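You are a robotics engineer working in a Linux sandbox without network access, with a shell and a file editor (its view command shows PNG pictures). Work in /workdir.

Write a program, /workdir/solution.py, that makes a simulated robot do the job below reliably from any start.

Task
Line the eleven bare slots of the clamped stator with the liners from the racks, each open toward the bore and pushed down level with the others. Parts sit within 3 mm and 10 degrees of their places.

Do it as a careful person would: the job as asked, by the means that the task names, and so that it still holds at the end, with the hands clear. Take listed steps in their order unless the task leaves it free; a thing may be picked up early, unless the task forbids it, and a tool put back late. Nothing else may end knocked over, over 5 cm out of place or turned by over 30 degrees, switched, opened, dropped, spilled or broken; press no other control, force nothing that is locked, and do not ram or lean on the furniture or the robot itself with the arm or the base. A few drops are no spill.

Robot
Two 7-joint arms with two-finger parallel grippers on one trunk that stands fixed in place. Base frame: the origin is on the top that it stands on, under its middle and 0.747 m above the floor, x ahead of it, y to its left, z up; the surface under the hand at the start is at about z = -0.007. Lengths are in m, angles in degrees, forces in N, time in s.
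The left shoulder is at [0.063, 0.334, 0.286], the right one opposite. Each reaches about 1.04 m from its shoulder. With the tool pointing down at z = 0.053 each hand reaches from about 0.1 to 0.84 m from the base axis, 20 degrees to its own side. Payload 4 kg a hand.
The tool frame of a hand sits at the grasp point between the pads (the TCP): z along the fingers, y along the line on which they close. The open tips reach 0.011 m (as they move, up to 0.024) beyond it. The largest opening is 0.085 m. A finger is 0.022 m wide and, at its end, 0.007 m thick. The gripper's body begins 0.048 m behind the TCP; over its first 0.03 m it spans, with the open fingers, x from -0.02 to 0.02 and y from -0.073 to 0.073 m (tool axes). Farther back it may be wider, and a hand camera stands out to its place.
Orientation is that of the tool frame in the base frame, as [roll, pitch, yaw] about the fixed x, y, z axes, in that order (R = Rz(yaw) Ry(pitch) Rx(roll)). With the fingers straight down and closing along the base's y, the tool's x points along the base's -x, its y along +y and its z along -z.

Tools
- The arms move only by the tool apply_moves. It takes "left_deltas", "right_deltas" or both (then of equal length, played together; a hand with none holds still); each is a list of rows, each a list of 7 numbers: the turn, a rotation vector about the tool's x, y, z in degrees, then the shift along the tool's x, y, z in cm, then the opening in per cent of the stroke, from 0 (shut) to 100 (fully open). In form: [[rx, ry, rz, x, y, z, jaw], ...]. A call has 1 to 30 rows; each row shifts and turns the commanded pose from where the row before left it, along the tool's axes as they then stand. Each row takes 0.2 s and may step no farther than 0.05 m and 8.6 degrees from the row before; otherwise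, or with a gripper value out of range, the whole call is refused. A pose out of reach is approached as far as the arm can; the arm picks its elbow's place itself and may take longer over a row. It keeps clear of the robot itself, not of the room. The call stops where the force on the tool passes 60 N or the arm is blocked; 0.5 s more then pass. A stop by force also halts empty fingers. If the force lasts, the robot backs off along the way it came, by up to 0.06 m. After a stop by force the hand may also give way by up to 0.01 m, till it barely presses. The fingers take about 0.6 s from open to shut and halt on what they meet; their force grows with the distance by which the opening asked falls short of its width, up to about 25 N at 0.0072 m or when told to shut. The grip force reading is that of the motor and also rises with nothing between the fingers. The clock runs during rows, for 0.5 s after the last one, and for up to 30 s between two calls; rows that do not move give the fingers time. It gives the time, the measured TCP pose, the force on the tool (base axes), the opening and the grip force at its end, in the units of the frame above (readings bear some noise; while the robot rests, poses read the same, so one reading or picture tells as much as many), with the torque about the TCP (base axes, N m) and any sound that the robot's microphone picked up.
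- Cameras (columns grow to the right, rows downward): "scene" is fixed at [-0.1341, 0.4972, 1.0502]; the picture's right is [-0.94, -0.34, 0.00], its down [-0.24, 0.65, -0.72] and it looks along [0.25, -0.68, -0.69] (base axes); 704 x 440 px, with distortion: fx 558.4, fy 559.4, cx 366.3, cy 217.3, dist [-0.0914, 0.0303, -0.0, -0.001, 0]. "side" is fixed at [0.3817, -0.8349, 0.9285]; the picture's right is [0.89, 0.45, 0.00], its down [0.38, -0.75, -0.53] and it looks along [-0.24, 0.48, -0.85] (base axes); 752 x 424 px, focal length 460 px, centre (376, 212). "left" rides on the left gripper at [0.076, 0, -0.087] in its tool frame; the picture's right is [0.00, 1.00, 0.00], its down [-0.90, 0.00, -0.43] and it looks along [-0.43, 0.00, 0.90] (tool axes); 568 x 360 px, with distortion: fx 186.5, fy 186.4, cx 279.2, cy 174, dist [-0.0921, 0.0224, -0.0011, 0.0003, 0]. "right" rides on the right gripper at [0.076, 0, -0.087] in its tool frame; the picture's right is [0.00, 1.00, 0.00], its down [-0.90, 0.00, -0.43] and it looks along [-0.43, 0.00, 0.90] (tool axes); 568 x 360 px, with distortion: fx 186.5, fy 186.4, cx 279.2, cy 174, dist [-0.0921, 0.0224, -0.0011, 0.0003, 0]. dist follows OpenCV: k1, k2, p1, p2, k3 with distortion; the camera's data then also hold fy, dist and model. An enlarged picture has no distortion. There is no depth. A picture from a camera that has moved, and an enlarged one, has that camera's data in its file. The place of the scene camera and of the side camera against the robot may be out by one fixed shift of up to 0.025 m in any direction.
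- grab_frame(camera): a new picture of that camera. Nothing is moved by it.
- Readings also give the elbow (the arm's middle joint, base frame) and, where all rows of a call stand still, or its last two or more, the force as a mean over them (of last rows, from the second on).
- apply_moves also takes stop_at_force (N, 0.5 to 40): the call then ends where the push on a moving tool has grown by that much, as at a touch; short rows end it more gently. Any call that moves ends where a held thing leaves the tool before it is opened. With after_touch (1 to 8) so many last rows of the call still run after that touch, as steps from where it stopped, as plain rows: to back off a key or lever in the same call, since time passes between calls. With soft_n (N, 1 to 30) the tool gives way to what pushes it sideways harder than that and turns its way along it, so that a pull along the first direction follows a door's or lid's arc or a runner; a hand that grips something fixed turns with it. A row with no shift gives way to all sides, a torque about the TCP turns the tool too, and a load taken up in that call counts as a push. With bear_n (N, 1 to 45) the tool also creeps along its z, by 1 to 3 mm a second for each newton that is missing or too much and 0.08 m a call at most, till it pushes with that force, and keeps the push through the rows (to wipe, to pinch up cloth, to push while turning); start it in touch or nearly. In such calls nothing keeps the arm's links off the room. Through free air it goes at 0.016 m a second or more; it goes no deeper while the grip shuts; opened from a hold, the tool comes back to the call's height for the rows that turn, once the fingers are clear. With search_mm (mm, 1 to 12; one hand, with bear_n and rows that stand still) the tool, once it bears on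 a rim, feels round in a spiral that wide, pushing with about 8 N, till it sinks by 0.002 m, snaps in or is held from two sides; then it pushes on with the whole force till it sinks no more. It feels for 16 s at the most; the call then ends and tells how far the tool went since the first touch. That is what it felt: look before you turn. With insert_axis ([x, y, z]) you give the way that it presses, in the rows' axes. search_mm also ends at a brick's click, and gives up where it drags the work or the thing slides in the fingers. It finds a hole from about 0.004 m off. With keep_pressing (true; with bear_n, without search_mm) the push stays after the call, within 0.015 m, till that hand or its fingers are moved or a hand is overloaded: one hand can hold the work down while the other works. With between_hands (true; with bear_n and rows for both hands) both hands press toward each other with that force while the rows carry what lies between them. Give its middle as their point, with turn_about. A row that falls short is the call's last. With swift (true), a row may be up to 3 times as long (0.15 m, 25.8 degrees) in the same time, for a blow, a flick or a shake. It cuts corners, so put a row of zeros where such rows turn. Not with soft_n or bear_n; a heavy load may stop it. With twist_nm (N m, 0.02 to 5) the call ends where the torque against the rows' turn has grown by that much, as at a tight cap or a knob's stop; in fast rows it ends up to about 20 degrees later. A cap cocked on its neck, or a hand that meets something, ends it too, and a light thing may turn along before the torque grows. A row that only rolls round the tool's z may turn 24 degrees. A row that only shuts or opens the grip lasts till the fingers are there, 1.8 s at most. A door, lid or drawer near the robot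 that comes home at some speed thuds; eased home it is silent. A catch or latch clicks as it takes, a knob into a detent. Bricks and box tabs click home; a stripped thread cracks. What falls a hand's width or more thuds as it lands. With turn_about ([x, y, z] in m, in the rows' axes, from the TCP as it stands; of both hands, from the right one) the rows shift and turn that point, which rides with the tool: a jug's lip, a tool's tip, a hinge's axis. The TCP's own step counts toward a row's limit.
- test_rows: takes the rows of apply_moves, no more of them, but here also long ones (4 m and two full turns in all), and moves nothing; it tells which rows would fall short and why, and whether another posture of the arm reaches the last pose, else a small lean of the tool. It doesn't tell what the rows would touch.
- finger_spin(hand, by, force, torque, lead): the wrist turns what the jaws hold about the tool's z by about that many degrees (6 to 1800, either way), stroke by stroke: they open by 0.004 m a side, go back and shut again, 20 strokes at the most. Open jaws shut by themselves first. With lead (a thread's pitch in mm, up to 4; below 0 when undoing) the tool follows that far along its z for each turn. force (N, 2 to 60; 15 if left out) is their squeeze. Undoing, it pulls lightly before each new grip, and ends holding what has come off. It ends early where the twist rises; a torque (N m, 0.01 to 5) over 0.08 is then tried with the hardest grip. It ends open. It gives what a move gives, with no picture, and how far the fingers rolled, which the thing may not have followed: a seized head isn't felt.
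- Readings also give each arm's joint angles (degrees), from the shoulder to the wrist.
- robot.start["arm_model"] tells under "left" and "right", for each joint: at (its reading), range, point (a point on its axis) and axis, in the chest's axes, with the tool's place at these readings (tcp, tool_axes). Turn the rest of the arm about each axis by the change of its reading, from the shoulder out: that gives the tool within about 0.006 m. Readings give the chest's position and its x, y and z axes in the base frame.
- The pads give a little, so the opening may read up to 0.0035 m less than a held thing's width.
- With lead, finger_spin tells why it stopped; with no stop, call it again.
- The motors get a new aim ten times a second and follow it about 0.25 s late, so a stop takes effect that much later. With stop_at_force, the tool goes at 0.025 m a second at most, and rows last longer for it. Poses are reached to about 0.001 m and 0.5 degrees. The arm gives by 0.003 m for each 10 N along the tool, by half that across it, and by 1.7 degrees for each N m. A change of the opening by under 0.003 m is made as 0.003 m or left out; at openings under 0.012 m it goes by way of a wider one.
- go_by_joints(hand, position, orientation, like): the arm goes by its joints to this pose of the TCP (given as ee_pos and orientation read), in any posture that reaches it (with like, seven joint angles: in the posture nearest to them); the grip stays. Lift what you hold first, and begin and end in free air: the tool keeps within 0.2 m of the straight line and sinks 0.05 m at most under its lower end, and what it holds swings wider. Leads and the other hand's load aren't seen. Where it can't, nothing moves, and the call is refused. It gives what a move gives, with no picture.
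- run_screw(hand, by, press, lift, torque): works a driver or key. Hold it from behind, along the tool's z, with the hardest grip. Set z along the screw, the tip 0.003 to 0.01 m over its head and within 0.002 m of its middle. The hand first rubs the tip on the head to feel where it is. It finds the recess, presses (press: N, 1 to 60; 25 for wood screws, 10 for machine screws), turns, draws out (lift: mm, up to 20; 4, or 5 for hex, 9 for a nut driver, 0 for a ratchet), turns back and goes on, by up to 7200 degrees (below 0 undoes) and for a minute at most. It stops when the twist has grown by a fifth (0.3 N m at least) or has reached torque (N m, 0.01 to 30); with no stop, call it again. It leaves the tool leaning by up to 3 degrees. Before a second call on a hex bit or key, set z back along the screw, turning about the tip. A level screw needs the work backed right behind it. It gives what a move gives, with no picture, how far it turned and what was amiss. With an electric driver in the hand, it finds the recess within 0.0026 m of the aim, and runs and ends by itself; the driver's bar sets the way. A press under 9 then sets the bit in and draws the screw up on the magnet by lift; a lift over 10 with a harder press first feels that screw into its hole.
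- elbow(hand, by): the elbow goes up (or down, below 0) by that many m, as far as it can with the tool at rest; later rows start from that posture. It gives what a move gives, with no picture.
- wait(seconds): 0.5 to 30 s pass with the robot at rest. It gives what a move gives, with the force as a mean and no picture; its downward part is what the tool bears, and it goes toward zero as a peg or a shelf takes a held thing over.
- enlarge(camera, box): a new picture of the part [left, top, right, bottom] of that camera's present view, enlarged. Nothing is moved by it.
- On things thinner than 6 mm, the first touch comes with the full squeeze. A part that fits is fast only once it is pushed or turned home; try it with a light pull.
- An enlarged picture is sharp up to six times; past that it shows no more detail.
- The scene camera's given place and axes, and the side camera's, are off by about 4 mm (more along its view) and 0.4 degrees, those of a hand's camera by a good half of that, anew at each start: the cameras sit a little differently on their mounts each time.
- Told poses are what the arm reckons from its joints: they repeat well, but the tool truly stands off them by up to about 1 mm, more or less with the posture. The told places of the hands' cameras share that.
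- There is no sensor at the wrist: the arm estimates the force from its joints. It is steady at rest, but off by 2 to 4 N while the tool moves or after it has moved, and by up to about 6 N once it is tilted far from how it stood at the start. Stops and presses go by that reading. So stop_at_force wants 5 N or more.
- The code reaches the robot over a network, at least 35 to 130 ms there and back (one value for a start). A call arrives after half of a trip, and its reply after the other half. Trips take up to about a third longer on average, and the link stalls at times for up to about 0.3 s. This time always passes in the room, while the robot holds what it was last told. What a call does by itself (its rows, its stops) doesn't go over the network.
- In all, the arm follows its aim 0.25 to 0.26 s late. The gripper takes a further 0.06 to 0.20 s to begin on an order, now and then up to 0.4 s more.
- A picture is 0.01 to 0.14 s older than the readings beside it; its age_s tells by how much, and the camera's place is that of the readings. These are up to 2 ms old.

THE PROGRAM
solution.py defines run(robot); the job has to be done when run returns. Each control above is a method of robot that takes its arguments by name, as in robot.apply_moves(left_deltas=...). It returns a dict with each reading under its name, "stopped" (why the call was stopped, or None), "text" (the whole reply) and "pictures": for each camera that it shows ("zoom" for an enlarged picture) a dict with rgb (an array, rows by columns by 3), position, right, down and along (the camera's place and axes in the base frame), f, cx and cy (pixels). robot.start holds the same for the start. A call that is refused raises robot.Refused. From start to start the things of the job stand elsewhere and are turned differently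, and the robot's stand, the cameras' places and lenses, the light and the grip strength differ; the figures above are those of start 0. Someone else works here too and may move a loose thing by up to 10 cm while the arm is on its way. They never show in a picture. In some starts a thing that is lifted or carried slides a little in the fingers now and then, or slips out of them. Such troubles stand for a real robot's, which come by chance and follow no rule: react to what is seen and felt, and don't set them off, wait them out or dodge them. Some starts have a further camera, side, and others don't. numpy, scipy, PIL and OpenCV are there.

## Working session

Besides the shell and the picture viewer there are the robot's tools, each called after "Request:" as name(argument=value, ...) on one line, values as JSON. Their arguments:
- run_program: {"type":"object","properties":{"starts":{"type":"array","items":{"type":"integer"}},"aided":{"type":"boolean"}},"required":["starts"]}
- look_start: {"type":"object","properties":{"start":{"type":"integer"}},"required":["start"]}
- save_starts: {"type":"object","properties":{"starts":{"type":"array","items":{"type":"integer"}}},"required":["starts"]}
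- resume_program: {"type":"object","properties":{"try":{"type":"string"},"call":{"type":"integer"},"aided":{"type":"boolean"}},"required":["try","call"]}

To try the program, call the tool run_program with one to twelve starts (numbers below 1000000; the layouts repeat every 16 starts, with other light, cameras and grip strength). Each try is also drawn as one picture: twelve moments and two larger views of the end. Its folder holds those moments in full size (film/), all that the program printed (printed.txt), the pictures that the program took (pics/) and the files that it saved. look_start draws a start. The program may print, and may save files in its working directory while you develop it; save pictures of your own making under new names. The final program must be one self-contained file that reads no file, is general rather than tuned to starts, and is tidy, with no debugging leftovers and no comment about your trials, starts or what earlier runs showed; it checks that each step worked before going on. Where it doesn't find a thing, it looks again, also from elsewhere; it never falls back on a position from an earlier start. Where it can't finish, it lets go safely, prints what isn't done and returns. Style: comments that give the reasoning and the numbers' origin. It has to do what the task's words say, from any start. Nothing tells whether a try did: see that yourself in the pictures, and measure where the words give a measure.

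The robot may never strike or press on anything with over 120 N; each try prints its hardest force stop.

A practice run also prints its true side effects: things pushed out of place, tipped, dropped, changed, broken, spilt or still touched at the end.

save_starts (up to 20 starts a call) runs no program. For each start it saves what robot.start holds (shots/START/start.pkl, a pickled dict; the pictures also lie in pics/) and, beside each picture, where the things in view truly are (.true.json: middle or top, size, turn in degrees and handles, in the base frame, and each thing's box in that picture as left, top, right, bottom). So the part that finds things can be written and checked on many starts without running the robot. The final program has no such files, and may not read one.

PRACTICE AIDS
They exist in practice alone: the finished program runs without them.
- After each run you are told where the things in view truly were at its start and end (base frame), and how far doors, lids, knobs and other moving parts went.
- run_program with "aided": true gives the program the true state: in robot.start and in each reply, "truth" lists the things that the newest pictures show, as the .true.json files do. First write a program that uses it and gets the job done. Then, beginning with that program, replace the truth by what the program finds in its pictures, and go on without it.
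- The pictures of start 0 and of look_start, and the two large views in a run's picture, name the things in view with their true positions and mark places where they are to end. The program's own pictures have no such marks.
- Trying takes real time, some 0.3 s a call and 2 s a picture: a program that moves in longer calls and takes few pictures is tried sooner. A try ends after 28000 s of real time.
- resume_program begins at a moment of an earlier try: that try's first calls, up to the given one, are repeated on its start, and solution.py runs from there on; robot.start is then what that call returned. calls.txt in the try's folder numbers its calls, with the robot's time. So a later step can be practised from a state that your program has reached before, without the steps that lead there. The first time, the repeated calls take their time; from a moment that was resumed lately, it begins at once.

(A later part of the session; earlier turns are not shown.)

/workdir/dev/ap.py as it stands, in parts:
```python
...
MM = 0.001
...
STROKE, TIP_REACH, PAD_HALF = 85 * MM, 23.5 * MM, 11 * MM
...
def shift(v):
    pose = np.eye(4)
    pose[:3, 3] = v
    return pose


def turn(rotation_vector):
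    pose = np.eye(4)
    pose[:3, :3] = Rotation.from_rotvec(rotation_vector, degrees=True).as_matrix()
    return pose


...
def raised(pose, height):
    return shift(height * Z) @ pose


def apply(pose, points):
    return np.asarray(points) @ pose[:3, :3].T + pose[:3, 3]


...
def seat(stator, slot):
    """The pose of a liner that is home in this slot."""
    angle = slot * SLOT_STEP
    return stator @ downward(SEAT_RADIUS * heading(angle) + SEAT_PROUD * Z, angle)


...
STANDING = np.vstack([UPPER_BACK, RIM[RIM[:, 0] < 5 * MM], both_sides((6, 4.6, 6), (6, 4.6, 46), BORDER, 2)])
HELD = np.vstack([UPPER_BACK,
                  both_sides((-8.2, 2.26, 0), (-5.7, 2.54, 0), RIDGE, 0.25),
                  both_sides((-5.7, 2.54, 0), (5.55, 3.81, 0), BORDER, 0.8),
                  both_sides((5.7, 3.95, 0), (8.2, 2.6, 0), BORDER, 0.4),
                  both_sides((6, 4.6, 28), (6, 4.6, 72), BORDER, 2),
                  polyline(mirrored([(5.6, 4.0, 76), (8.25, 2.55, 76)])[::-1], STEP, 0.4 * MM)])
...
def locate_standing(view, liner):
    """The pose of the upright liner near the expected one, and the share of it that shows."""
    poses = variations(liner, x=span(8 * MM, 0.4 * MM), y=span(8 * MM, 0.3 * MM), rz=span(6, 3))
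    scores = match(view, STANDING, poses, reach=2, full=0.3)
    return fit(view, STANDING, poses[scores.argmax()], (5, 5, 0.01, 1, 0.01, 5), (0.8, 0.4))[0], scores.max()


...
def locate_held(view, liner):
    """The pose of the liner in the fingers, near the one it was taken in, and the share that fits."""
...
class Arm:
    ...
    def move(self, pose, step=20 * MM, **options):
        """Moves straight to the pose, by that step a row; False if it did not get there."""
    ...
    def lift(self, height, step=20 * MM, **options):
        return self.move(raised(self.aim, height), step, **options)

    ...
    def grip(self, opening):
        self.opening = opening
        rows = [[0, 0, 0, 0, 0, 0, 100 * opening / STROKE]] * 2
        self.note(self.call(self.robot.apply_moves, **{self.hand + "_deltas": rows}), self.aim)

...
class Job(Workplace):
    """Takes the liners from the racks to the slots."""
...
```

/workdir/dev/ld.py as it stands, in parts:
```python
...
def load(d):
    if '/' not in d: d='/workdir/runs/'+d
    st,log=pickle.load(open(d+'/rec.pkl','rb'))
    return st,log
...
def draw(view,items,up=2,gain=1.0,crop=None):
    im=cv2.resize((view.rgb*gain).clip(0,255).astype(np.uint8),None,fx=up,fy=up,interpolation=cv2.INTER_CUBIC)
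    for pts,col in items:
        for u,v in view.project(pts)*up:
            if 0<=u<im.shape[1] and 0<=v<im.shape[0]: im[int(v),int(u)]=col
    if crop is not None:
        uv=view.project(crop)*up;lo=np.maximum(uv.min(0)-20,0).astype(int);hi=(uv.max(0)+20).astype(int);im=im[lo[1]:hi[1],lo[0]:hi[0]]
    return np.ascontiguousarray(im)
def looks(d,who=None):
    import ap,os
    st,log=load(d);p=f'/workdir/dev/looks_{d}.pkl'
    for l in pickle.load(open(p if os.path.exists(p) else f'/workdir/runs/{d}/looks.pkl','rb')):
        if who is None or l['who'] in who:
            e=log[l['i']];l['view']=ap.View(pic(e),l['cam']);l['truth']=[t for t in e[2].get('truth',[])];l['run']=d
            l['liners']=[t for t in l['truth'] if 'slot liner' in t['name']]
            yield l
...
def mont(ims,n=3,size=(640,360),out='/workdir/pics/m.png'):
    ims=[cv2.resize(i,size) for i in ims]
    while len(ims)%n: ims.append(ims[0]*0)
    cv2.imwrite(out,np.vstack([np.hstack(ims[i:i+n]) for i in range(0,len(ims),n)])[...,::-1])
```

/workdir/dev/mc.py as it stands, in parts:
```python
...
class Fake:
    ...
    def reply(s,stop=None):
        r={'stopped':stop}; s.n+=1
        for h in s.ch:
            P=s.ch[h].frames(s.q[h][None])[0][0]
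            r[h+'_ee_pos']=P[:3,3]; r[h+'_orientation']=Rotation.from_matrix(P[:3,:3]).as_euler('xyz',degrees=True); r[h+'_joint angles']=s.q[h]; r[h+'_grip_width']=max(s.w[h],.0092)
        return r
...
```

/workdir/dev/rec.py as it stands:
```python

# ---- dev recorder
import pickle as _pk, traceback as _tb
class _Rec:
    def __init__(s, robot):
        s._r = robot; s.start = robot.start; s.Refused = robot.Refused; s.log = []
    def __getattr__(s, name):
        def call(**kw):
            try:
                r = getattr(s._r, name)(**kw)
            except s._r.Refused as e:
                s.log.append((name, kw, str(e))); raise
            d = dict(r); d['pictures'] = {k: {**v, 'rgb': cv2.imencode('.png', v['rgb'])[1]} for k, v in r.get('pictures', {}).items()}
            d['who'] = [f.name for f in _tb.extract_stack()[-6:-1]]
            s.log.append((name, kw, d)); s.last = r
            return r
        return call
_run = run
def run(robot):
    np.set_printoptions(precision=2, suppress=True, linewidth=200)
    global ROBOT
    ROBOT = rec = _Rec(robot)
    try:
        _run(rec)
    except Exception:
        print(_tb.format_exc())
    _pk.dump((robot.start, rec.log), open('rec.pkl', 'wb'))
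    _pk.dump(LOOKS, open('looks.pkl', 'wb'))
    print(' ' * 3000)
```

```bash
cd /workdir/dev; cat > t90.py <<'E'
from ld import *
import os
rows=[]
for d in sorted(os.listdir('/workdir/runs')):
    if not os.path.exists(f'/workdir/runs/{d}/rec.pkl'): continue
    try: st,log=load(d)
    except Exception as ex: continue
    for i,e in enumerate(log):
        r=e[2]
        if isinstance(r,dict) and 'push_home' in r.get('who',[]) and e[1].get('stop_at_force') in (8,25) and i+1<len(log):
            h='left' if 'left_deltas' in e[1] else 'right'
            a,b=log[i-1][2],log[i+1][2]
            if not isinstance(b,dict) or 'time' not in b: continue
            rows.append((d,i,r[h+'_orientation'][1],e[1]['stop_at_force'],a[h+'_gripper_force'],r[h+'_gripper_force'],b[h+'_gripper_force']))
A=np.array([r[2:] for r in rows])
print(len(A))
for p in (-20,-10,0,10,20):
    m=abs(A[:,0]-p)<4
    d=A[m,3]-A[m,2];d2=A[m,4]-A[m,2]
    if m.any(): print(p,m.sum(),np.round([d.mean(),d.std(),d.min(),d2.min()],2),(A[m,1]==25).sum())
for r in rows:
    if r[5]-r[4]<-1.8 or r[6]-r[4]<-1.8: print(r)
E
python t90.py
```

```text
469
-10 2 [-3.6  0.5 -4.1 -4.7] 0
0 406 [-2.43  1.35 -5.1  -1.1 ] 0
10 40 [-2.82  1.08 -4.6  -1.  ] 0
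20 21 [-3.07  0.95 -4.4  -0.8 ] 0
('012_start4', 44, -0.1, 8, 32.1, 30.3, 31.5)
('012_start4', 66, -0.3, 8, 32.5, 30.0, 31.9)
('012_start4', 87, 0.0, 8, 32.1, 30.0, 32.3)
('012_start4', 210, -0.3, 8, 31.4, 29.5, 32.1)
('012_start4', 234, -0.2, 8, 32.0, 29.7, 31.8)
('012_start4', 280, -0.2, 8, 32.4, 29.8, 31.8)
('012_start8', 46, -0.2, 8, 28.5, 25.3, 28.2)
('012_start8', 69, -0.1, 8, 27.8, 25.4, 28.1)
('012_start8', 90, 0.1, 8, 28.8, 26.1, 27.9)
('012_start8', 116, 0.1, 8, 28.3, 26.3, 28.6)
('012_start8', 137, -0.1, 8, 28.6, 25.4, 28.0)
('012_start8', 160, -0.2, 8, 28.3, 25.8, 28.4)
('012_start8', 183, -0.2, 8, 28.1, 25.8, 28.4)
('012_start8', 205, 0.0, 8, 28.9, 26.1, 28.6)
('012_start8', 227, -10.1, 8, 28.3, 25.2, 28.5)
('012_start8', 250, 0.3, 8, 28.5, 26.4, 28.4)
('013_start16', 48, -0.5, 8, 24.5, 22.0, 24.8)
('013_start16', 72, 9.5, 8, 24.8, 21.5, 24.6)
('013_start16', 94, 9.5, 8, 24.7, 21.6, 25.2)
('013_start16', 118, -0.5, 8, 24.8, 22.3, 25.0)
('013_start16', 143, 0.0, 8, 25.1, 22.6, 24.9)
('013_start16', 189, -0.6, 8, 25.3, 21.8, 24.9)
('013_start16', 214, 11.7, 8, 24.6, 22.6, 25.0)
('013_start16', 235, 9.5, 8, 25.0, 21.8, 25.1)
('013_start16', 259, 20.1, 8, 24.8, 22.0, 25.1)
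('013_start16', 281, 11.0, 8, 24.8, 22.2, 24.8)
('013_start17', 44, -0.5, 8, 19.5, 16.1, 19.9)
('013_start17', 69, 19.8, 8, 19.8, 16.5, 19.9)
('013_start17', 91, 20.0, 8, 19.5, 16.3, 19.5)
('013_start17', 113, 0.4, 8, 20.0, 16.4, 19.6)
('013_start17', 135, 0.2, 8, 19.8, 16.0, 19.3)
('013_start17', 177, 0.0, 8, 19.4, 16.1, 19.1)
('013_start17', 199, 0.0, 8, 20.3, 16.1, 20.2)
('013_start17', 223, 20.1, 8, 19.4, 16.1, 19.8)
('013_start17', 246, -0.2, 8, 20.1, 16.4, 19.7)
('013_start17', 268, -0.5, 8, 19.4, 16.0, 19.6)
('013_start18', 46, 0.0, 8, 21.7, 19.9, 21.5)
('013_start18', 69, -0.2, 8, 21.2, 17.7, 21.5)
('013_start18', 91, -0.3, 8, 21.5, 17.9, 21.6)
('013_start18', 143, 20.1, 8, 21.7, 17.6, 21.2)
('013_start18', 167, 20.5, 8, 21.4, 18.0, 21.6)
('013_start18', 189, 9.7, 8, 21.6, 17.0, 21.0)
('013_start18', 215, 11.8, 8, 21.9, 17.8, 20.9)
('013_start18', 238, -0.5, 8, 21.3, 17.8, 21.5)
('013_start18', 261, -0.5, 8, 21.6, 18.5, 20.8)
('013_start18', 305, 0.1, 8, 21.2, 18.3, 21.4)
('013_start19', 46, -0.1, 8, 18.8, 15.1, 18.8)
('013_start19', 89, -0.5, 8, 18.8, 15.1, 18.5)
('013_start19', 111, -0.2, 8, 19.1, 15.5, 18.5)
('013_start19', 132, -0.2, 8, 18.9, 15.1, 18.3)
('013_start19', 154, -0.5, 8, 18.6, 14.6, 18.7)
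('013_start19', 176, -0.4, 8, 18.5, 15.5, 19.3)
('013_start19', 198, -0.6, 8, 18.9, 14.9, 19.1)
('013_start19', 220, -0.2, 8, 18.9, 15.1, 18.7)
('013_start19', 244, -0.1, 8, 19.0, 15.4, 19.2)
('013_start19', 282, -0.4, 8, 18.9, 15.1, 18.9)
('013_start21', 46, -0.1, 8, 25.0, 22.0, 24.7)
('013_start21', 67, 0.1, 8, 25.0, 21.9, 24.6)
('013_start21', 91, -0.2, 8, 25.1, 21.8, 24.7)
('013_start21', 131, -0.3, 8, 25.0, 22.0, 24.5)
('013_start21', 170, -0.1, 8, 25.1, 21.9, 25.0)
('013_start21', 193, -0.3, 8, 24.8, 21.6, 25.0)
('013_start22', 47, -0.3, 8, 21.0, 17.5, 20.6)
('013_start22', 73, 0.1, 8, 21.3, 16.7, 21.0)
('013_start22', 97, -0.2, 8, 20.6, 16.9, 20.9)
('013_start22', 120, 0.2, 8, 21.1, 17.5, 20.5)
('013_start22', 144, 0.3, 8, 21.2, 16.7, 21.0)
('013_start22', 166, -0.4, 8, 19.8, 16.9, 21.1)
('013_start22', 187, -0.1, 8, 21.1, 16.4, 20.4)
('013_start22', 210, -0.5, 8, 20.4, 16.9, 20.5)
('013_start22', 234, -0.5, 8, 20.4, 17.1, 20.7)
('013_start22', 257, -0.6, 8, 20.1, 16.7, 20.9)
('013_start22', 278, -0.5, 8, 20.7, 17.4, 21.2)
('013_start23', 48, -0.3, 8, 29.8, 27.5, 29.7)
('013_start23', 73, -0.2, 8, 30.1, 27.7, 30.0)
('013_start23', 94, -0.3, 8, 29.8, 27.2, 29.9)
('013_start23', 119, -0.5, 8, 30.0, 27.8, 30.4)
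('013_start23', 187, -0.3, 8, 29.8, 27.7, 29.5)
('013_start23', 211, 0.0, 8, 30.7, 27.5, 30.5)
('013_start23', 232, -0.3, 8, 30.0, 28.2, 30.4)
('013_start23', 256, -0.5, 8, 30.5, 27.8, 30.3)
('013_start24', 45, 10.1, 8, 23.1, 20.4, 22.8)
('013_start24', 67, -0.3, 8, 23.4, 20.0, 23.5)
('013_start24', 93, -0.6, 8, 23.3, 19.9, 23.1)
('013_start24', 118, 10.8, 8, 23.4, 20.3, 22.8)
('013_start24', 141, 10.8, 8, 22.7, 19.9, 22.9)
('013_start24', 163, 10.0, 8, 23.5, 19.8, 23.2)
('013_start24', 186, -0.6, 8, 23.3, 19.8, 23.2)
('013_start24', 209, -0.1, 8, 23.0, 20.1, 22.9)
('013_start24', 232, -0.6, 8, 23.9, 19.2, 22.8)
('013_start24', 253, -0.4, 8, 23.8, 20.5, 23.6)
('013_start24', 274, -0.2, 8, 23.3, 20.0, 23.3)
('013_start25', 46, -0.2, 8, 20.8, 16.2, 20.5)
('013_start25', 69, -0.4, 8, 20.5, 17.5, 20.9)
('013_start25', 115, 0.0, 8, 21.2, 17.1, 20.9)
('013_start25', 137, 11.1, 8, 20.8, 16.6, 21.1)
('013_start25', 161, 10.9, 8, 20.8, 17.3, 20.9)
('013_start25', 183, 0.2, 8, 20.5, 16.9, 20.6)
('013_start25', 251, -0.5, 8, 20.8, 16.6, 20.8)
('013_start25', 273, -0.3, 8, 20.5, 17.2, 20.5)
('013_start27', 70, -0.1, 8, 28.3, 26.2, 28.0)
('013_start27', 138, 0.1, 8, 28.1, 25.4, 28.1)
('013_start27', 162, -0.4, 8, 28.8, 26.0, 28.5)
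('013_start27', 183, -0.3, 8, 28.4, 26.3, 28.4)
('013_start27', 204, -0.3, 8, 29.0, 26.0, 27.9)
('014_start17', 44, 0.0, 8, 19.5, 16.2, 19.9)
('014_start17', 67, 19.8, 8, 19.9, 15.9, 19.2)
('014_start17', 106, 0.2, 8, 19.6, 16.2, 19.3)
('014_start21', 52, -0.3, 8, 25.2, 22.3, 25.0)
('014_start21', 89, 0.2, 8, 24.9, 22.4, 24.8)
('014_start23', 47, 0.0, 8, 30.7, 28.0, 30.5)
('014_start23', 70, -0.1, 8, 29.8, 27.6, 29.8)
('014_start23', 107, 0.1, 8, 30.3, 27.7, 30.5)
('014_start27', 46, -0.1, 8, 28.6, 26.2, 28.5)
('014_start27', 69, -0.1, 8, 28.4, 26.1, 28.2)
('014_start27', 109, -0.4, 8, 29.0, 26.1, 28.3)
('015_start17', 47, -0.1, 8, 19.8, 16.3, 19.8)
('015_start17', 191, 20.0, 8, 19.7, 16.0, 19.7)
('015_start17', 239, 0.2, 8, 20.1, 16.3, 20.2)
('015_start17', 463, -0.2, 8, 19.5, 16.2, 20.3)
('015_start17', 491, 0.5, 8, 19.9, 16.0, 20.0)
('015_start17', 603, 19.8, 8, 19.8, 16.5, 19.3)
('015_start17', 627, -0.5, 8, 20.3, 16.0, 20.0)
('015_start17', 773, -0.2, 8, 19.8, 16.0, 19.8)
('015_start17', 797, -0.2, 8, 20.4, 16.2, 19.9)
('015_start8', 49, -0.2, 8, 28.3, 25.9, 27.4)
('018_start17', 47, -0.3, 8, 19.9, 16.2, 20.0)
('018_start17', 159, -0.2, 8, 19.4, 16.0, 20.1)
('018_start17', 183, 19.6, 8, 19.3, 15.8, 19.7)
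('018_start17', 320, 0.0, 8, 19.2, 16.3, 19.6)
('018_start17', 341, 0.0, 8, 20.0, 15.8, 19.5)
('018_start17', 362, -0.1, 8, 19.5, 16.4, 20.0)
('018_start17', 502, 0.0, 8, 19.8, 17.8, 19.7)
('018_start17', 625, 0.1, 8, 19.7, 16.6, 20.2)
('018_start17', 648, 0.9, 8, 19.7, 16.5, 19.4)
('018_start17', 673, -0.2, 8, 19.5, 15.9, 19.3)
('018_start3', 46, 0.1, 8, 23.9, 21.0, 23.8)
('018_start3', 182, 0.1, 8, 24.0, 21.8, 24.0)
('018_start3', 203, 0.0, 8, 23.9, 21.1, 23.9)
('018_start3', 341, -0.1, 8, 23.9, 21.5, 24.5)
('018_start3', 363, 0.1, 8, 24.2, 20.4, 23.7)
('018_start3', 593, -0.2, 8, 24.5, 21.1, 23.7)
('018_start3', 618, -0.1, 8, 24.1, 21.4, 24.0)
('018_start3', 640, -0.2, 8, 24.4, 21.4, 24.1)
('018_start3', 664, -0.3, 8, 24.0, 21.1, 24.2)
('018_start8', 45, -0.1, 8, 28.4, 25.7, 28.8)
('018_start8', 131, -0.3, 8, 28.1, 25.6, 28.4)
('018_start8', 281, -0.1, 8, 28.8, 26.4, 28.5)
('018_start8', 303, -0.1, 8, 28.0, 25.9, 28.4)
('018_start8', 325, 0.5, 8, 28.4, 26.5, 28.6)
('018_start8', 435, -0.1, 8, 28.1, 26.0, 28.3)
('018_start8', 457, 0.0, 8, 28.2, 25.9, 28.1)
('018_start8', 482, -0.2, 8, 28.2, 25.7, 28.9)
('018_start8', 507, -0.1, 8, 28.3, 25.7, 27.7)
('018_start8', 533, 0.1, 8, 28.4, 26.1, 27.9)
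('019_start32', 47, -0.3, 8, 20.5, 15.6, 19.9)
('019_start32', 72, 10.0, 8, 19.7, 16.6, 19.6)
('019_start32', 96, 9.9, 8, 19.2, 16.0, 19.6)
('019_start32', 119, 0.2, 8, 20.2, 16.1, 20.4)
('019_start32', 140, -0.2, 8, 19.9, 16.0, 20.3)
('019_start32', 161, 0.0, 8, 19.8, 16.1, 20.5)
('019_start32', 185, 0.0, 8, 20.0, 15.9, 19.7)
('019_start32', 214, 9.5, 8, 19.6, 15.9, 19.6)
('019_start32', 235, 10.0, 8, 20.0, 16.0, 19.4)
('019_start32', 259, 19.9, 8, 19.7, 15.7, 19.4)
('019_start32', 295, 10.6, 8, 19.7, 16.0, 19.6)
('019_start33', 48, 9.8, 8, 26.6, 23.9, 26.8)
('019_start33', 73, -0.1, 8, 26.0, 24.0, 26.2)
('019_start33', 100, -0.3, 8, 26.6, 24.2, 26.9)
('019_start33', 126, 10.0, 8, 26.5, 24.0, 26.6)
('019_start33', 149, 10.0, 8, 27.0, 24.2, 26.7)
('019_start33', 170, 9.9, 8, 26.7, 23.5, 26.6)
('019_start33', 192, 0.2, 8, 26.7, 24.0, 26.7)
('019_start33', 215, -0.1, 8, 26.7, 24.3, 26.5)
('019_start33', 242, -0.1, 8, 26.6, 24.4, 26.7)
('019_start33', 263, -0.1, 8, 27.1, 24.0, 26.6)
('019_start33', 287, 0.1, 8, 26.9, 23.4, 26.4)
('019_start34', 47, 0.3, 8, 18.2, 14.1, 18.2)
('019_start34', 70, -0.1, 8, 17.6, 13.8, 18.6)
('019_start34', 93, -0.1, 8, 18.6, 14.5, 18.2)
('019_start34', 168, 19.7, 8, 18.3, 13.9, 17.8)
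('019_start34', 190, 9.3, 8, 18.0, 14.0, 17.9)
('019_start34', 211, -0.5, 8, 18.4, 14.1, 18.2)
('019_start34', 233, 10.0, 8, 18.4, 14.6, 18.1)
('019_start34', 279, -0.5, 8, 17.3, 13.5, 17.8)
('019_start34', 302, 0.1, 8, 17.8, 13.9, 17.6)
('019_start34', 323, 0.4, 8, 18.9, 14.5, 18.4)
('019_start35', 47, 0.2, 8, 17.8, 15.7, 18.2)
('019_start35', 70, -0.6, 8, 18.0, 14.3, 18.1)
('019_start35', 93, -0.1, 8, 18.4, 14.0, 17.6)
('019_start35', 116, 0.0, 8, 17.2, 13.9, 18.1)
('019_start35', 140, -0.2, 8, 18.5, 14.4, 17.8)
('019_start35', 164, -0.1, 8, 18.1, 14.2, 18.1)
('019_start35', 189, -0.1, 8, 18.6, 13.9, 18.0)
('019_start35', 210, -0.4, 8, 17.6, 13.7, 17.8)
('019_start35', 258, -0.2, 8, 18.0, 13.9, 17.9)
('019_start35', 279, 0.1, 8, 18.0, 14.3, 18.1)
('019_start36', 48, -0.5, 8, 25.3, 21.8, 24.6)
('019_start36', 69, 0.1, 8, 24.6, 21.2, 24.7)
('019_start36', 91, -0.4, 8, 24.4, 22.3, 25.3)
('019_start36', 118, 0.1, 8, 24.9, 22.2, 24.8)
('019_start36', 141, 20.2, 8, 24.5, 21.6, 25.3)
('019_start36', 163, -0.3, 8, 24.6, 22.5, 24.7)
('019_start36', 186, -0.3, 8, 24.7, 21.7, 24.5)
('019_start36', 328, -0.2, 8, 24.9, 21.7, 25.5)
('019_start36', 352, -0.5, 8, 25.2, 22.0, 24.9)
('019_start36', 374, -0.2, 8, 25.3, 21.9, 25.2)
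('019_start37', 49, -0.4, 8, 30.9, 28.8, 31.2)
('019_start37', 70, -0.3, 8, 30.9, 28.5, 31.2)
('019_start37', 163, -0.4, 8, 31.6, 28.8, 31.4)
('019_start37', 184, 0.0, 8, 31.3, 28.9, 30.8)
('019_start37', 232, -0.2, 8, 31.0, 28.9, 30.8)
('019_start37', 256, -0.3, 8, 31.0, 28.8, 31.5)
('019_start37', 277, 0.2, 8, 31.0, 28.8, 31.0)
('019_start38', 49, 19.7, 8, 33.1, 30.7, 32.3)
('019_start38', 70, 10.1, 8, 32.8, 30.9, 33.1)
('019_start38', 172, 0.0, 8, 33.1, 30.8, 32.6)
('019_start38', 217, 0.2, 8, 32.7, 30.6, 32.8)
('019_start38', 263, 0.0, 8, 33.1, 30.7, 32.7)
('019_start38', 284, -0.2, 8, 32.7, 30.9, 32.3)
('019_start38', 305, 19.8, 8, 32.9, 30.7, 32.7)
('019_start38', 329, -0.4, 8, 32.7, 30.9, 32.6)
('019_start38', 354, 0.0, 8, 32.7, 30.9, 33.1)
('019_start39', 48, -0.6, 8, 17.9, 14.3, 18.2)
('019_start39', 70, -0.1, 8, 18.2, 14.3, 17.7)
('019_start39', 138, -0.3, 8, 18.4, 14.1, 18.2)
('019_start39', 184, 0.0, 8, 18.1, 14.5, 18.1)
('019_start39', 205, -0.3, 8, 18.4, 14.0, 18.4)
('019_start39', 226, -0.4, 8, 18.3, 13.9, 18.3)
('019_start39', 247, -0.5, 8, 17.8, 14.3, 17.3)
('020_start41', 54, -0.5, 8, 20.5, 17.5, 20.9)
('020_start41', 157, -0.5, 8, 20.4, 17.2, 20.4)
('020_start41', 182, -0.2, 8, 20.3, 17.4, 20.4)
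('020_start41', 203, 9.3, 8, 20.6, 16.5, 21.0)
('020_start41', 419, -0.2, 8, 20.5, 17.5, 20.4)
('020_start41', 466, -0.2, 8, 20.9, 16.3, 20.3)
('020_start41', 557, -0.6, 8, 20.7, 16.8, 20.5)
('020_start41', 579, -0.3, 8, 21.0, 17.1, 21.1)
('020_start41', 603, -0.5, 8, 20.5, 16.6, 21.0)
('020_start41', 628, -0.5, 8, 20.9, 16.7, 20.8)
('020_start42', 48, 0.1, 8, 29.2, 26.4, 29.1)
('020_start42', 112, -0.1, 8, 29.4, 27.0, 29.1)
('020_start42', 136, 9.8, 8, 29.1, 26.5, 29.4)
('020_start42', 160, 19.6, 8, 29.1, 26.6, 29.3)
('020_start42', 261, 19.8, 8, 29.5, 27.2, 29.2)
('020_start42', 286, -0.3, 8, 28.9, 27.0, 28.7)
('020_start43', 49, -0.2, 8, 21.3, 18.6, 21.7)
('020_start43', 121, 0.0, 8, 21.4, 18.4, 21.7)
('020_start43', 145, -0.2, 8, 21.6, 18.0, 21.7)
('020_start43', 168, -0.3, 8, 21.1, 18.5, 21.3)
('020_start43', 306, 0.0, 8, 21.5, 18.1, 21.3)
('020_start43', 327, -0.2, 8, 21.3, 17.9, 21.2)
('020_start43', 350, -0.1, 8, 22.4, 18.2, 21.4)
('020_start43', 544, -0.1, 8, 21.2, 18.3, 21.2)
('020_start43', 565, 0.0, 8, 21.7, 18.1, 21.6)
('020_start45', 173, -0.6, 8, 25.3, 22.3, 24.9)
('020_start45', 194, -0.1, 8, 25.1, 22.4, 24.3)
('020_start45', 297, -0.3, 8, 24.6, 22.0, 25.0)
('020_start45', 321, -0.1, 8, 25.1, 21.7, 24.6)
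('020_start45', 346, -0.2, 8, 25.3, 22.3, 25.1)
('020_start45', 434, -0.3, 8, 24.8, 22.3, 25.2)
('020_start45', 456, 0.0, 8, 25.3, 21.2, 25.1)
('020_start45', 478, -0.1, 8, 25.2, 21.7, 24.7)
('020_start45', 502, -0.2, 8, 24.7, 21.7, 24.8)
('020_start46', 111, -0.2, 8, 26.8, 24.1, 26.6)
('020_start46', 134, -0.1, 8, 26.3, 23.7, 26.7)
('020_start46', 157, -0.3, 8, 26.6, 23.7, 26.0)
('020_start46', 261, -0.3, 8, 26.2, 24.0, 26.9)
('020_start46', 282, -0.6, 8, 26.4, 23.6, 26.7)
('020_start46', 552, -0.3, 8, 26.5, 24.0, 26.3)
('020_start46', 575, 0.0, 8, 26.2, 23.8, 26.1)
('020_start47', 55, -0.4, 8, 18.0, 14.1, 18.1)
('020_start47', 135, -0.3, 8, 17.5, 14.1, 18.1)
('020_start47', 160, -0.4, 8, 18.5, 14.6, 18.1)
('020_start47', 346, -0.1, 8, 18.3, 14.3, 17.9)
('020_start47', 369, -0.4, 8, 17.3, 14.4, 18.3)
('020_start47', 394, -0.4, 8, 17.6, 14.0, 18.0)
('020_start47', 557, -0.4, 8, 18.3, 14.3, 18.5)
('020_start47', 579, -0.2, 8, 18.2, 13.6, 18.3)
('020_start47', 601, -0.4, 8, 17.9, 13.9, 18.3)
('022_start12', 482, 7.4, 8, 35.7, 33.8, 35.3)
('022_start12', 738, -0.2, 8, 35.8, 33.7, 35.9)
('022_start42', 47, -0.3, 8, 29.8, 27.2, 28.9)
('022_start42', 231, 0.5, 8, 29.2, 27.3, 29.6)
('022_start42', 282, 8.8, 8, 29.7, 27.0, 29.1)
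('022_start42', 393, 19.6, 8, 29.8, 26.9, 29.0)
('022_start42', 441, -0.4, 8, 29.4, 27.3, 29.3)
('022_start42', 571, 0.0, 8, 29.2, 27.0, 29.0)
('022_start42', 593, 0.0, 8, 29.4, 26.8, 29.2)
('022_start42', 819, -0.1, 8, 28.9, 27.0, 29.3)
('022_start42', 920, -0.4, 8, 28.8, 27.0, 29.7)
('022_start43', 75, -0.2, 8, 21.2, 18.0, 21.7)
('022_start43', 214, -0.1, 8, 21.6, 17.9, 21.7)
('022_start43', 239, -0.1, 8, 21.8, 18.0, 21.2)
('022_start43', 262, 0.0, 8, 21.4, 18.1, 21.8)
('022_start43', 485, -0.2, 8, 21.6, 18.1, 21.5)
('022_start43', 510, 0.1, 8, 22.2, 17.5, 22.1)
('022_start43', 534, 0.1, 8, 21.6, 18.1, 21.5)
('022_start47', 171, 0.0, 8, 18.4, 14.4, 17.9)
('022_start47', 198, -0.2, 8, 17.7, 13.7, 17.6)
('022_start47', 221, -0.2, 8, 17.9, 14.0, 18.2)
('022_start47', 383, -0.1, 8, 17.7, 14.0, 18.2)
('022_start47', 406, -0.3, 8, 17.9, 14.4, 17.8)
('022_start47', 428, 9.6, 8, 17.9, 13.8, 17.6)
('022_start47', 528, -0.4, 8, 18.3, 14.1, 17.6)
('022_start47', 552, -0.6, 8, 18.2, 14.0, 18.0)
('022_start47', 598, -0.4, 8, 18.5, 13.4, 18.3)
('023_start56', 347, -0.3, 8, 36.3, 34.4, 35.8)
('023_start57', 131, -0.1, 8, 30.5, 27.9, 29.9)
('023_start57', 159, -0.2, 8, 30.5, 28.4, 29.9)
('023_start57', 284, -0.2, 8, 30.0, 27.5, 30.1)
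('023_start57', 305, 0.0, 8, 30.0, 28.0, 30.5)
('023_start57', 397, 0.2, 8, 30.6, 27.7, 30.4)
('023_start57', 838, -0.4, 8, 29.8, 27.5, 29.4)
('023_start57', 1093, -0.2, 8, 29.9, 27.4, 30.0)
('023_start57', 1116, -0.4, 8, 29.9, 27.5, 30.3)
('023_start61', 49, -0.3, 8, 23.3, 19.9, 23.1)
('023_start61', 201, -0.5, 8, 23.4, 19.7, 23.5)
('023_start61', 226, -0.3, 8, 23.4, 19.6, 22.6)
('023_start61', 466, -0.5, 8, 22.8, 19.6, 22.9)
('023_start61', 488, 9.5, 8, 23.0, 20.1, 23.5)
('023_start61', 630, 9.7, 8, 23.5, 19.9, 23.4)
('023_start61', 652, -0.5, 8, 23.7, 19.8, 23.4)
('023_start61', 673, 0.1, 8, 23.5, 20.7, 23.3)
('023_start61', 696, -0.4, 8, 23.1, 19.8, 22.7)
('023_start62', 182, -0.4, 8, 33.0, 31.1, 32.7)
('023_start62', 230, 0.1, 8, 32.8, 30.8, 32.7)
('023_start62', 356, -0.4, 8, 33.0, 31.0, 33.5)
('023_start62', 546, -0.6, 8, 33.0, 31.0, 32.5)
('025_start62', 331, 9.6, 8, 33.5, 31.1, 32.7)
('025_start62', 404, -0.1, 8, 33.2, 30.9, 32.6)
('025_start62', 414, 0.1, 8, 33.0, 30.8, 33.3)
('025_start62', 421, 0.0, 8, 32.8, 30.9, 33.1)
('025_start62', 428, -0.1, 8, 33.2, 30.3, 33.3)
('026_start62', 272, -0.1, 8, 33.2, 31.3, 32.4)
('026_start62', 295, -0.3, 8, 33.5, 31.3, 32.7)
('026_start62', 317, -0.2, 8, 33.0, 30.8, 32.5)
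('026_start62', 340, -0.4, 8, 32.7, 30.9, 33.3)
('026_start62', 363, -0.1, 8, 32.6, 30.8, 33.0)
('026_start62', 419, 0.0, 8, 32.7, 30.7, 32.6)
('026_start62', 426, 0.0, 8, 32.7, 30.5, 32.3)
('026_start62', 433, -0.2, 8, 33.0, 31.1, 33.1)
('026_start62', 440, -0.1, 8, 33.3, 30.9, 32.2)
('032_start900012', 99, 0.0, 8, 20.7, 16.5, 20.7)
('032_start900012', 128, -0.2, 8, 20.8, 17.0, 20.8)
('032_start900012', 177, -0.1, 8, 20.6, 17.2, 20.4)
('032_start900012', 198, 0.0, 8, 20.7, 16.9, 20.5)
('032_start900012', 219, 0.0, 8, 20.6, 17.2, 20.6)
('032_start900012', 242, -0.1, 8, 20.5, 17.3, 20.3)
('032_start900012', 268, -0.3, 8, 20.7, 16.9, 20.0)
('032_start900012', 291, -0.5, 8, 20.5, 16.9, 20.4)
('032_start900012', 314, 19.8, 8, 20.8, 16.5, 20.2)
('032_start900012', 339, -9.9, 8, 21.2, 17.1, 16.5)
('032_start900020', 287, -0.1, 8, 35.6, 33.4, 35.6)
('032_start900020', 332, 9.8, 8, 35.5, 33.5, 35.0)
```

```bash
cd /workdir; cat dev/res.py dev/build.sh dev/tr.py dev/awk.py dev/ed.py; sed -n 334,344p runs/032_start900012/calls.txt | cut -c1-160; grep -n "def seat" -A8 src/*.py
```

```text
# ---- dev: a resumed start has no hand pictures
_run0 = run
def run(robot):
    for h in ('left', 'right'):
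        robot.start.setdefault('pictures', {})[h] = robot.grab_frame(camera=h)['pictures'][h]
    if 'left_ee_pos' not in robot.start: robot.start.update({k: v for k, v in robot.wait(seconds=.5).items() if k != 'pictures'})
    _run0(robot)
#!/bin/bash
# build.sh [dev tail]
cd /workdir
cat src/a_head.py src/b_view.py src/b2_stator.py src/b3_bench.py $(ls src/b[45]*.py 2>/dev/null) src/c_plan.py src/d_arm.py $(ls src/[ef]*.py 2>/dev/null) > dev/ap.py
cat dev/ap.py "$@" > solution.py

# ---- dev tracing
import copy as _copy, inspect as _inspect
def _wrap(owner, name, show):
    f = owner[name] if isinstance(owner, dict) else getattr(owner, name)
    def g(*a, **k):
        r = f(*a, **k); show(r, *a); return r
    if isinstance(owner, dict): owner[name] = g
    else: setattr(owner, name, g)
def _true(c):
    T = [t for t in ROBOT.last.get('truth', []) if 'slot liner' in t['name']]
    return min(T, key=lambda t: np.linalg.norm(t['centre'] - c)) if T else None
def _held(r, view, liner):
    E = np.linalg.inv(liner) @ r[0]
    print('   held', round(r[1], 2), E[:3, 3] * 1e3, turn_between(liner, r[0]))
    t = _true(apply(liner, .038 * Z))
    if t:
        d, e = [np.r_[(t['centre'] - apply(L, .038 * Z)) @ L[:3, :3] * 1e3, (t['yaw'] + 270 - bearing(L[:, 0])) % 360 - 180] for L in (liner, r[0])]
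        if max(abs(d).max(), abs(e).max()) > 2.5: print('   !! slid', len(ROBOT.log) - 1, d.round(1), 'err', e.round(1), t['tilt'])
def _stray(r, views, *a):
    if r[1] is None: return
    t = _true(r[1][:3, 3])
    print('  stray', len(ROBOT.log) - 1, len(views), round(r[0], 2), r[1][:3, 3] * 1e3, 'tilt', np.degrees(np.arccos(abs(r[1][2, 2]))).round(1), t and ((t['centre'] - r[1][:3, 3]) * 1e3, t['tilt']))
_wrap(globals(), 'locate_held', _held)
_wrap(globals(), 'spot_stray', _stray)
for _n in ('locate_slot', 'locate_standing', 'locate_stator', 'locate_leaflet', 'locate_tool'):
    _wrap(globals(), _n, lambda r, *a, n=_n: print('   share', n, round(r[1], 2)))
_wrap(globals(), 'spot_rack', lambda r, *a: print('   share rack', round(r[0], 2)))
_wrap(globals(), 'lined_scores', lambda r, *a: print('   lined', (r * 100).astype(int)))
_note = Arm.note
def note(self, reply, aim):
    who = [f.function for f in _inspect.stack()[1:5]]
    off = np.array(reply[self.hand + '_ee_pos']) - aim[:3, 3]
    if 'push_home' in who:
        f = _inspect.stack()[2].frame.f_locals
        if 'force' in f and aim[2, 3] < f['level'][2, 3]: print('   push', round((reply[self.hand + '_ee_pos'][2] - f['level'][2, 3]) * 1e3, 1), f['force'])
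    elif reply['stopped'] or np.linalg.norm(off) > .003 or 'heard' in reply:
        print('   !!', len(ROBOT.log) - 1, reply['time'], '<'.join(who), str(reply['stopped'])[:64], reply[self.hand + '_wrist_force'], reply[self.hand + '_grip_width'], (off * 1e3).round(1), reply.get('heard', ''))
    return _note(self, reply, aim)
Arm.note = note
_wrap(Job, 'pick', lambda r, s, arm, liner, hold: print(arm.hand, arm.reply['time'], -turn_between(np.eye(4), hold)[1].round(), (hold[2, 3] * 1e3).round(), liner[:2, 3], r))
_wrap(Job, 'take_up', lambda arm, s, stray: arm and print('  took', len(ROBOT.log) - 1, arm.hand, arm.width, np.degrees(np.arccos(-arm.pose[2, 2])).round(), arm.held[:3, 2]))
_wrap(Job, 'put_down', lambda r, s, arm: print('  put', len(ROBOT.log) - 1, np.degrees(np.arccos(-arm.pose[2, 2])).round(), apply(np.linalg.inv(s.bench), s.lost_at)))
_look, LOOKS = Arm.look, []
def look(self, *a, **k):
    v = _look(self, *a, **k); f = _inspect.currentframe().f_back
    if f.f_code.co_name[0] == '<': f = f.f_back
    loc = {k: x for k, x in f.f_locals.items() if isinstance(x, (np.ndarray, int, float))}
    job = f.f_locals.get('self', self)
    LOOKS.append(dict(i=len(self.robot.log) - 1, who=f.f_code.co_name, hand=self.hand, cam=v.pose, mount=self.camera, tool=self.pose, loc=loc,
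                      job={k: _copy.deepcopy(x) for k, x in vars(job).items() if k in ('stator', 'bench', 'leaflet', 'white', 'racks', 'liners', 'bare')}))
    return v
Arm.look = look
def _racked(r, s, rack, side):
    T = [t for t in ROBOT.last.get('truth', []) if 'slot liner' in t['name']]
    bad = [l[:3, 3] for l in s.liners if flat_distance(l[:3, 3], rack[:3, 3]) < .12 and side is not None and id(l) not in _seen]
    _seen.update({id(l): l for l in s.liners})
    if bad: print('  SIDE found', len(ROBOT.log) - 1, side, bad)
_seen = {}
_wrap(Job, 'find_racked', _racked)
_wrap(Job, 'drag_clear', lambda r, s, stray: print('  dragged', len(ROBOT.log) - 1, stray[:3, 3] * 1e3, s.lost_at * 1e3, _true(s.lost_at)))

# ---- dev: practise moving awkward liners, with only slanted grasps allowed for some of them
_mal, _sg, _n = Job.move_awkward_liners, stray_grasps, [0]
def mal(self):
    if not _n[0]:
        L = sorted(self.liners, key=lambda l: apply(np.linalg.inv(self.bench), l[:3, 3])[1])
        for l in (L[0], L[4], L[5], L[-1]): self.missed += [l[:3, 3]] * 2
    _mal(self)
def stray_grasps(stray):
    _n[0] += 1
    return itertools.islice(_sg(stray), {1: 1, 2: 4, 3: 3, 4: 5}.get(_n[0], 0) if abs(stray[2, 2]) > .999 else 0, None)
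Job.move_awkward_liners = mal
def sub(p,*pairs):
    p='/workdir/src/'+p;s=open(p).read()
    for a,b in pairs:
        assert a in s,(p,a)
        s=s.replace(a,b)
    open(p,'w').write(s)
def cut(p,a,b,new):
    p='/workdir/src/'+p;s=open(p).read();i=s.index(a);j=len(s) if b is None else s.index(b,i+1)
    open(p,'w').write(s[:i]+new+s[j:])
334 681.8 s apply_moves
335 683.1 s apply_moves
336 684.1 s apply_moves
337 685.4 s apply_moves
338 686.2 s apply_moves
339 688.5 s apply_moves
340 690.7 s apply_moves
341 692.4 s apply_moves
342 694.0 s go_by_joints
343 694.2 s enlarge
344 698.6 s go_by_joints
src/b2_stator.py:33:def seat(stator, slot):
src/b2_stator.py-34-    """The pose of a liner that is home in this slot."""
src/b2_stator.py-35-    angle = slot * SLOT_STEP
src/b2_stator.py-36-    return stator @ downward(SEAT_RADIUS * heading(angle) + SEAT_PROUD * Z, angle)
src/b2_stator.py-37-
src/b2_stator.py-38-
src/b2_stator.py-39-def spot_stator(view, centre, half, step):
src/b2_stator.py-40-    """The likeliest stator near centre, by the 24-fold beat of its teeth: (score, pose)."""
src/b2_stator.py-41-    grid = level_grid(centre, half, step)
```

```bash
cd /workdir/dev; python - <<'E'
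from ld import *
L=[l for l in looks('032_start900012') if l['i']>345][0]
J=L['job']
open('exp_push.py','w').write(f'''
def run(robot):
    job=Job(robot);arm=job.arms[1];arm.opening=0;job.arms[0].opening=0
    job.stator=np.array({J['stator'].tolist()});job.bench=np.array({J['bench'].tolist()});job.leaflet=np.array({J['leaflet'].tolist()})
    home=seat(job.stator,5)
    home[:2,3]=(0.305,-0.175)
    def tz():
        T=[t for t in robot.last['truth'] if 'slot liner' in t['name']]
        return round(max(t['centre'][2] for t in T)*1e3)
    for lean in (-10,-20,-5,10):
      for dx in (-3,3,6) if lean<0 else (-3,3):
        out=[]
        for dy in (-.8,-.4,0,.4,.8):
            corner=-np.clip(lean/8,-1,1)*X
            level=home@shift(MM*np.array([dx,dy,0]))@turn(lean*Y)@shift(-PAD_HALF*corner-TIP_REACH*Z)
            if not arm.move(raised(level,.012)): out.append('X');continue
            arm.move(raised(level,4*MM),5*MM,stop_at_force=20)
            f0=arm.reply['right_gripper_force']
            arm.move(raised(level,-7*MM),1.2*MM,stop_at_force=8)
            proud=(arm.pose-level)[2,3]*1e3
            arm.move(raised(level,.005))
            s=f"{{proud:.1f}}/{{tz()}}/{{arm.reply['right_gripper_force']-f0:.0f}}"
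            if tz()>50:
                arm.grip(.018);s+=f'->{{tz()}}';arm.lift(.02);s+=f'->{{tz()}}';arm.grip(0)
            out.append(s)
        print(lean,dx,out)
''')
E
cd ..; dev/build.sh dev/exp_push.py dev/res.py dev/rec.py
```

```text
(no output)
```

Request:
resume_program(try="032_start900012", call=337, aided=true)

```text
start 900012: the program crashed; ended at 967 s after 225 calls; force stops 0; side effects: none; picture: runs/033_start900012/film.png
truly, at the start (base frame, m): short slot liner middle [0.085, -0.035, 0.045], turned -41.0 degrees; short slot liner middle [0.109, -0.056, 0.045], turned -41.0 degrees; short slot liner middle [0.133, -0.077, 0.045], turned -41.0 degrees; short slot liner middle [0.157, -0.098, 0.045], turned -41.0 degrees; short slot liner middle [0.181, -0.119, 0.045], turned -41.0 degrees; short slot liner middle [0.205, -0.14, 0.045], turned -41.0 degrees; short slot liner middle [0.48, -0.369, 0.045], turned -32.0 degrees; short slot liner middle [0.507, -0.386, 0.045], turned -32.0 degrees; short slot liner middle [0.534, -0.403, 0.045], turned -32.0 degrees; short slot liner middle [0.561, -0.42, 0.045], turned -32.0 degrees; short slot liner middle [0.588, -0.437, 0.045], turned -32.0 degrees; lining leaflet middle [0.549, -0.096, 0.131], turned -31.0 degrees; short liner rack middle [0.534, -0.403, 0.014], turned -32.0 degrees
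truly, at the end (base frame, m): short slot liner middle [0.362, -0.174, 0.049], turned -29.0 degrees; short slot liner middle [0.318, -0.169, 0.049], turned 17.0 degrees; short slot liner middle [0.334, -0.166, 0.049], turned 2.0 degrees; short slot liner middle [0.348, -0.168, 0.049], turned -12.0 degrees; short slot liner middle [0.374, -0.182, 0.049], turned -43.0 degrees; short slot liner middle [0.304, -0.175, 0.049], turned 31.0 degrees; short slot liner middle [0.391, -0.237, 0.049], turned -102.0 degrees; short slot liner middle [0.384, -0.194, 0.049], turned -59.0 degrees; short slot liner middle [0.39, -0.207, 0.049], turned -74.0 degrees; short slot liner middle [0.392, -0.222, 0.049], turned -88.0 degrees; short slot liner middle [0.385, -0.251, 0.049], turned -119.0 degrees; long liner rack middle [0.145, -0.088, 0.014], turned -41.0 degrees; lining leaflet middle [0.549, -0.096, 0.131], turned -31.0 degrees; short liner rack middle [0.534, -0.403, 0.014], turned -32.0 degrees
-10 -3 ['-0.3/49/-0', '-0.4/49/1', '-0.4/49/0', '-0.2/49/0', '-0.2/49/-0']
-10 3 ['0.0/49/0', '-0.2/49/0', '-0.2/49/0', '-0.6/49/-0', '-0.3/49/0']
-10 6 ['-0.3/49/-0', '0.0/49/0', '-0.3/49/1', '0.0/49/-0', '-0.3/49/0']
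-20 -3 ['-0.5/49/0', '-0.1/49/-0', '-0.3/49/-1', '-0.4/49/0', '0.0/49/1']
-20 3 ['-0.5/49/0', '-0.3/49/0', '-0.6/49/-0', '-0.5/49/0', '-0.2/49/0']
-20 6 ['-0.2/49/0', '-0.1/49/0', '-0.3/49/-1', '-0.3/49/0', '-0.2/49/-0']
-5 -3 ['0.2/49/-0', '0.1/49/1', '0.0/49/-0', '0.2/49/0', '0.2/49/0']
-5 3 ['0.4/49/0', '-0.1/49/0', '0.2/49/0', '0.1/49/0', '0.0/49/0']
-5 6 ['0.0/49/0', '0.1/49/-0', '0.0/49/1', '-0.1/49/-0', '0.4/49/0']
10 -3 ['-0.3/49/-0', '-0.4/49/-0', '-0.5/54/-3->49->49', '-0.4/49/0', '-0.4/49/0']
10 3 ['0.0/49/0', '-0.1/49/-0', '-0.4/49/0', '0.0/49/-0', '0.0/49/0']
Traceback (most recent call last):
  File "solution.py", line 1562, in run
    _pk.dump(LOOKS, open('looks.pkl', 'wb'))
             ^^^^^
NameError: name 'LOOKS' is not defined
```

```bash
cd /workdir/dev; cat > t91.py <<'E'
from ld import *
import os
rows=[]
for d in sorted(os.listdir('/workdir/runs')):
    if not os.path.exists(f'/workdir/runs/{d}/rec.pkl'): continue
    try: st,log=load(d)
    except Exception as ex: continue
    for i,e in enumerate(log[:-6]):
        r=e[2]
        if isinstance(r,dict) and r.get('who',[])[-3:-1]==['push_home','grip'] and r.get('truth'):
            h='left' if 'left_deltas' in e[1] else 'right'
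            p=np.array(r[h+'_ee_pos'])
            def z(r):
                T=[t for t in r.get('truth',[]) if 'slot liner' in t['name']]
                return min(T,key=lambda t:np.linalg.norm((t['centre']-p)[:2]))['centre'][2] if T else np.nan
            rows.append(round((z(r)-z(log[i+4][2]))*1e3,0))
import collections
print(sorted(collections.Counter(rows).items()))
E
python t91.py; grep -n -B1 -A3 -E 'standing 0\.(3|4[012])|held 0\.(3|4[0-5])' ../runs/032_start900020/printed.txt | cut -c1-150 | head -50
```

```text
[(-81.0, 1), (0.0, 83)]
21-  put 79 20.0 [-0.1   0.2   0.04]
22:   share locate_standing 0.42
23-right 205.4 -0.0 3.0 [0.34 0.13] False
24-Setback: a liner could not be picked where it was seen.
25-   share locate_leaflet 0.84
--
50-   push 0.5 8
51:   share locate_standing 0.41
52-right 366.5 -0.0 3.0 [0.14 0.15] False
53-Setback: a liner could not be picked where it was seen.
54-   share locate_leaflet 0.83
--
60-right 447.6 -0.0 3.0 [0.14 0.15] True
61:   held 0.34 [ 0.3   0.6  -0.37] [ 0.1  -3.98 -7.19]
62-   !! slid 228 [ 0.1 -0.3 -0.1  0.1] err [ 2.6 -0.6  0.2 -7.1] 0
63-   share locate_slot 0.86
64:   held 0.44 [0.23 0.08 0.56] [ 0.36  2.13 -1.  ]
65-   share locate_slot 0.89
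66:   held 0.39 [0.5  0.11 0.42] [ 0.17  3.91 -0.03]
67-   !! slid 232 [ 0.  -0.2 -0.2 -0. ] err [-3.  -0.2 -0.7 -0.1] 0
68-   share locate_slot 0.86
69-Setback: a held liner or its slot is not to be seen.
```

```bash
cd /workdir/dev; cat > t92.py <<'E'
from ld import *
import ap
from ap import *
ims=[]
for l in looks('032_start900020',['pick','sight']):
    if l['who']=='pick':
        pose,share=locate_standing(l['view'],l['loc']['liner']);O=STANDING
    else:
        pose,share=locate_held(l['view'],l['loc']['liner']);O=HELD
    print(l['i'],l['who'],round(share,2),end='; ')
    if share<.45: ims.append(draw(l['view'],[(apply(pose,O[:,:3]),(255,0,0))],2)[:,330:800])
mont(ims,5,(376,570))
E
python t92.py
```

```text
85 pick 0.42; 113 pick 0.46; 119 sight 0.65; 121 sight 0.69; 135 pick 0.56; 141 sight 0.7; 143 sight 0.81; 159 pick 0.58; 165 sight 0.65; 167 sight 0.75; 181 pick 0.41; 221 pick 0.5; 228 sight 0.34; 230 sight 0.44; 232 sight 0.42; 270 pick 0.77; 276 sight 0.4; 278 sight 0.71; 292 pick 0.54; 298 sight 0.65; 300 sight 0.76; 315 pick 0.73; 321 sight 0.67; 323 sight 0.74; 338 pick 0.57; 344 sight 0.61; 346 sight 0.74; 361 pick 0.49; 367 sight 0.63; 369 sight 0.67; 386 pick 0.66; 392 sight 0.67; 394 sight 0.75; 407 pick 0.57; 413 sight 0.63; 415 sight 0.71; 429 pick 0.62; 435 sight 0.66; 437 sight 0.71; 
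```

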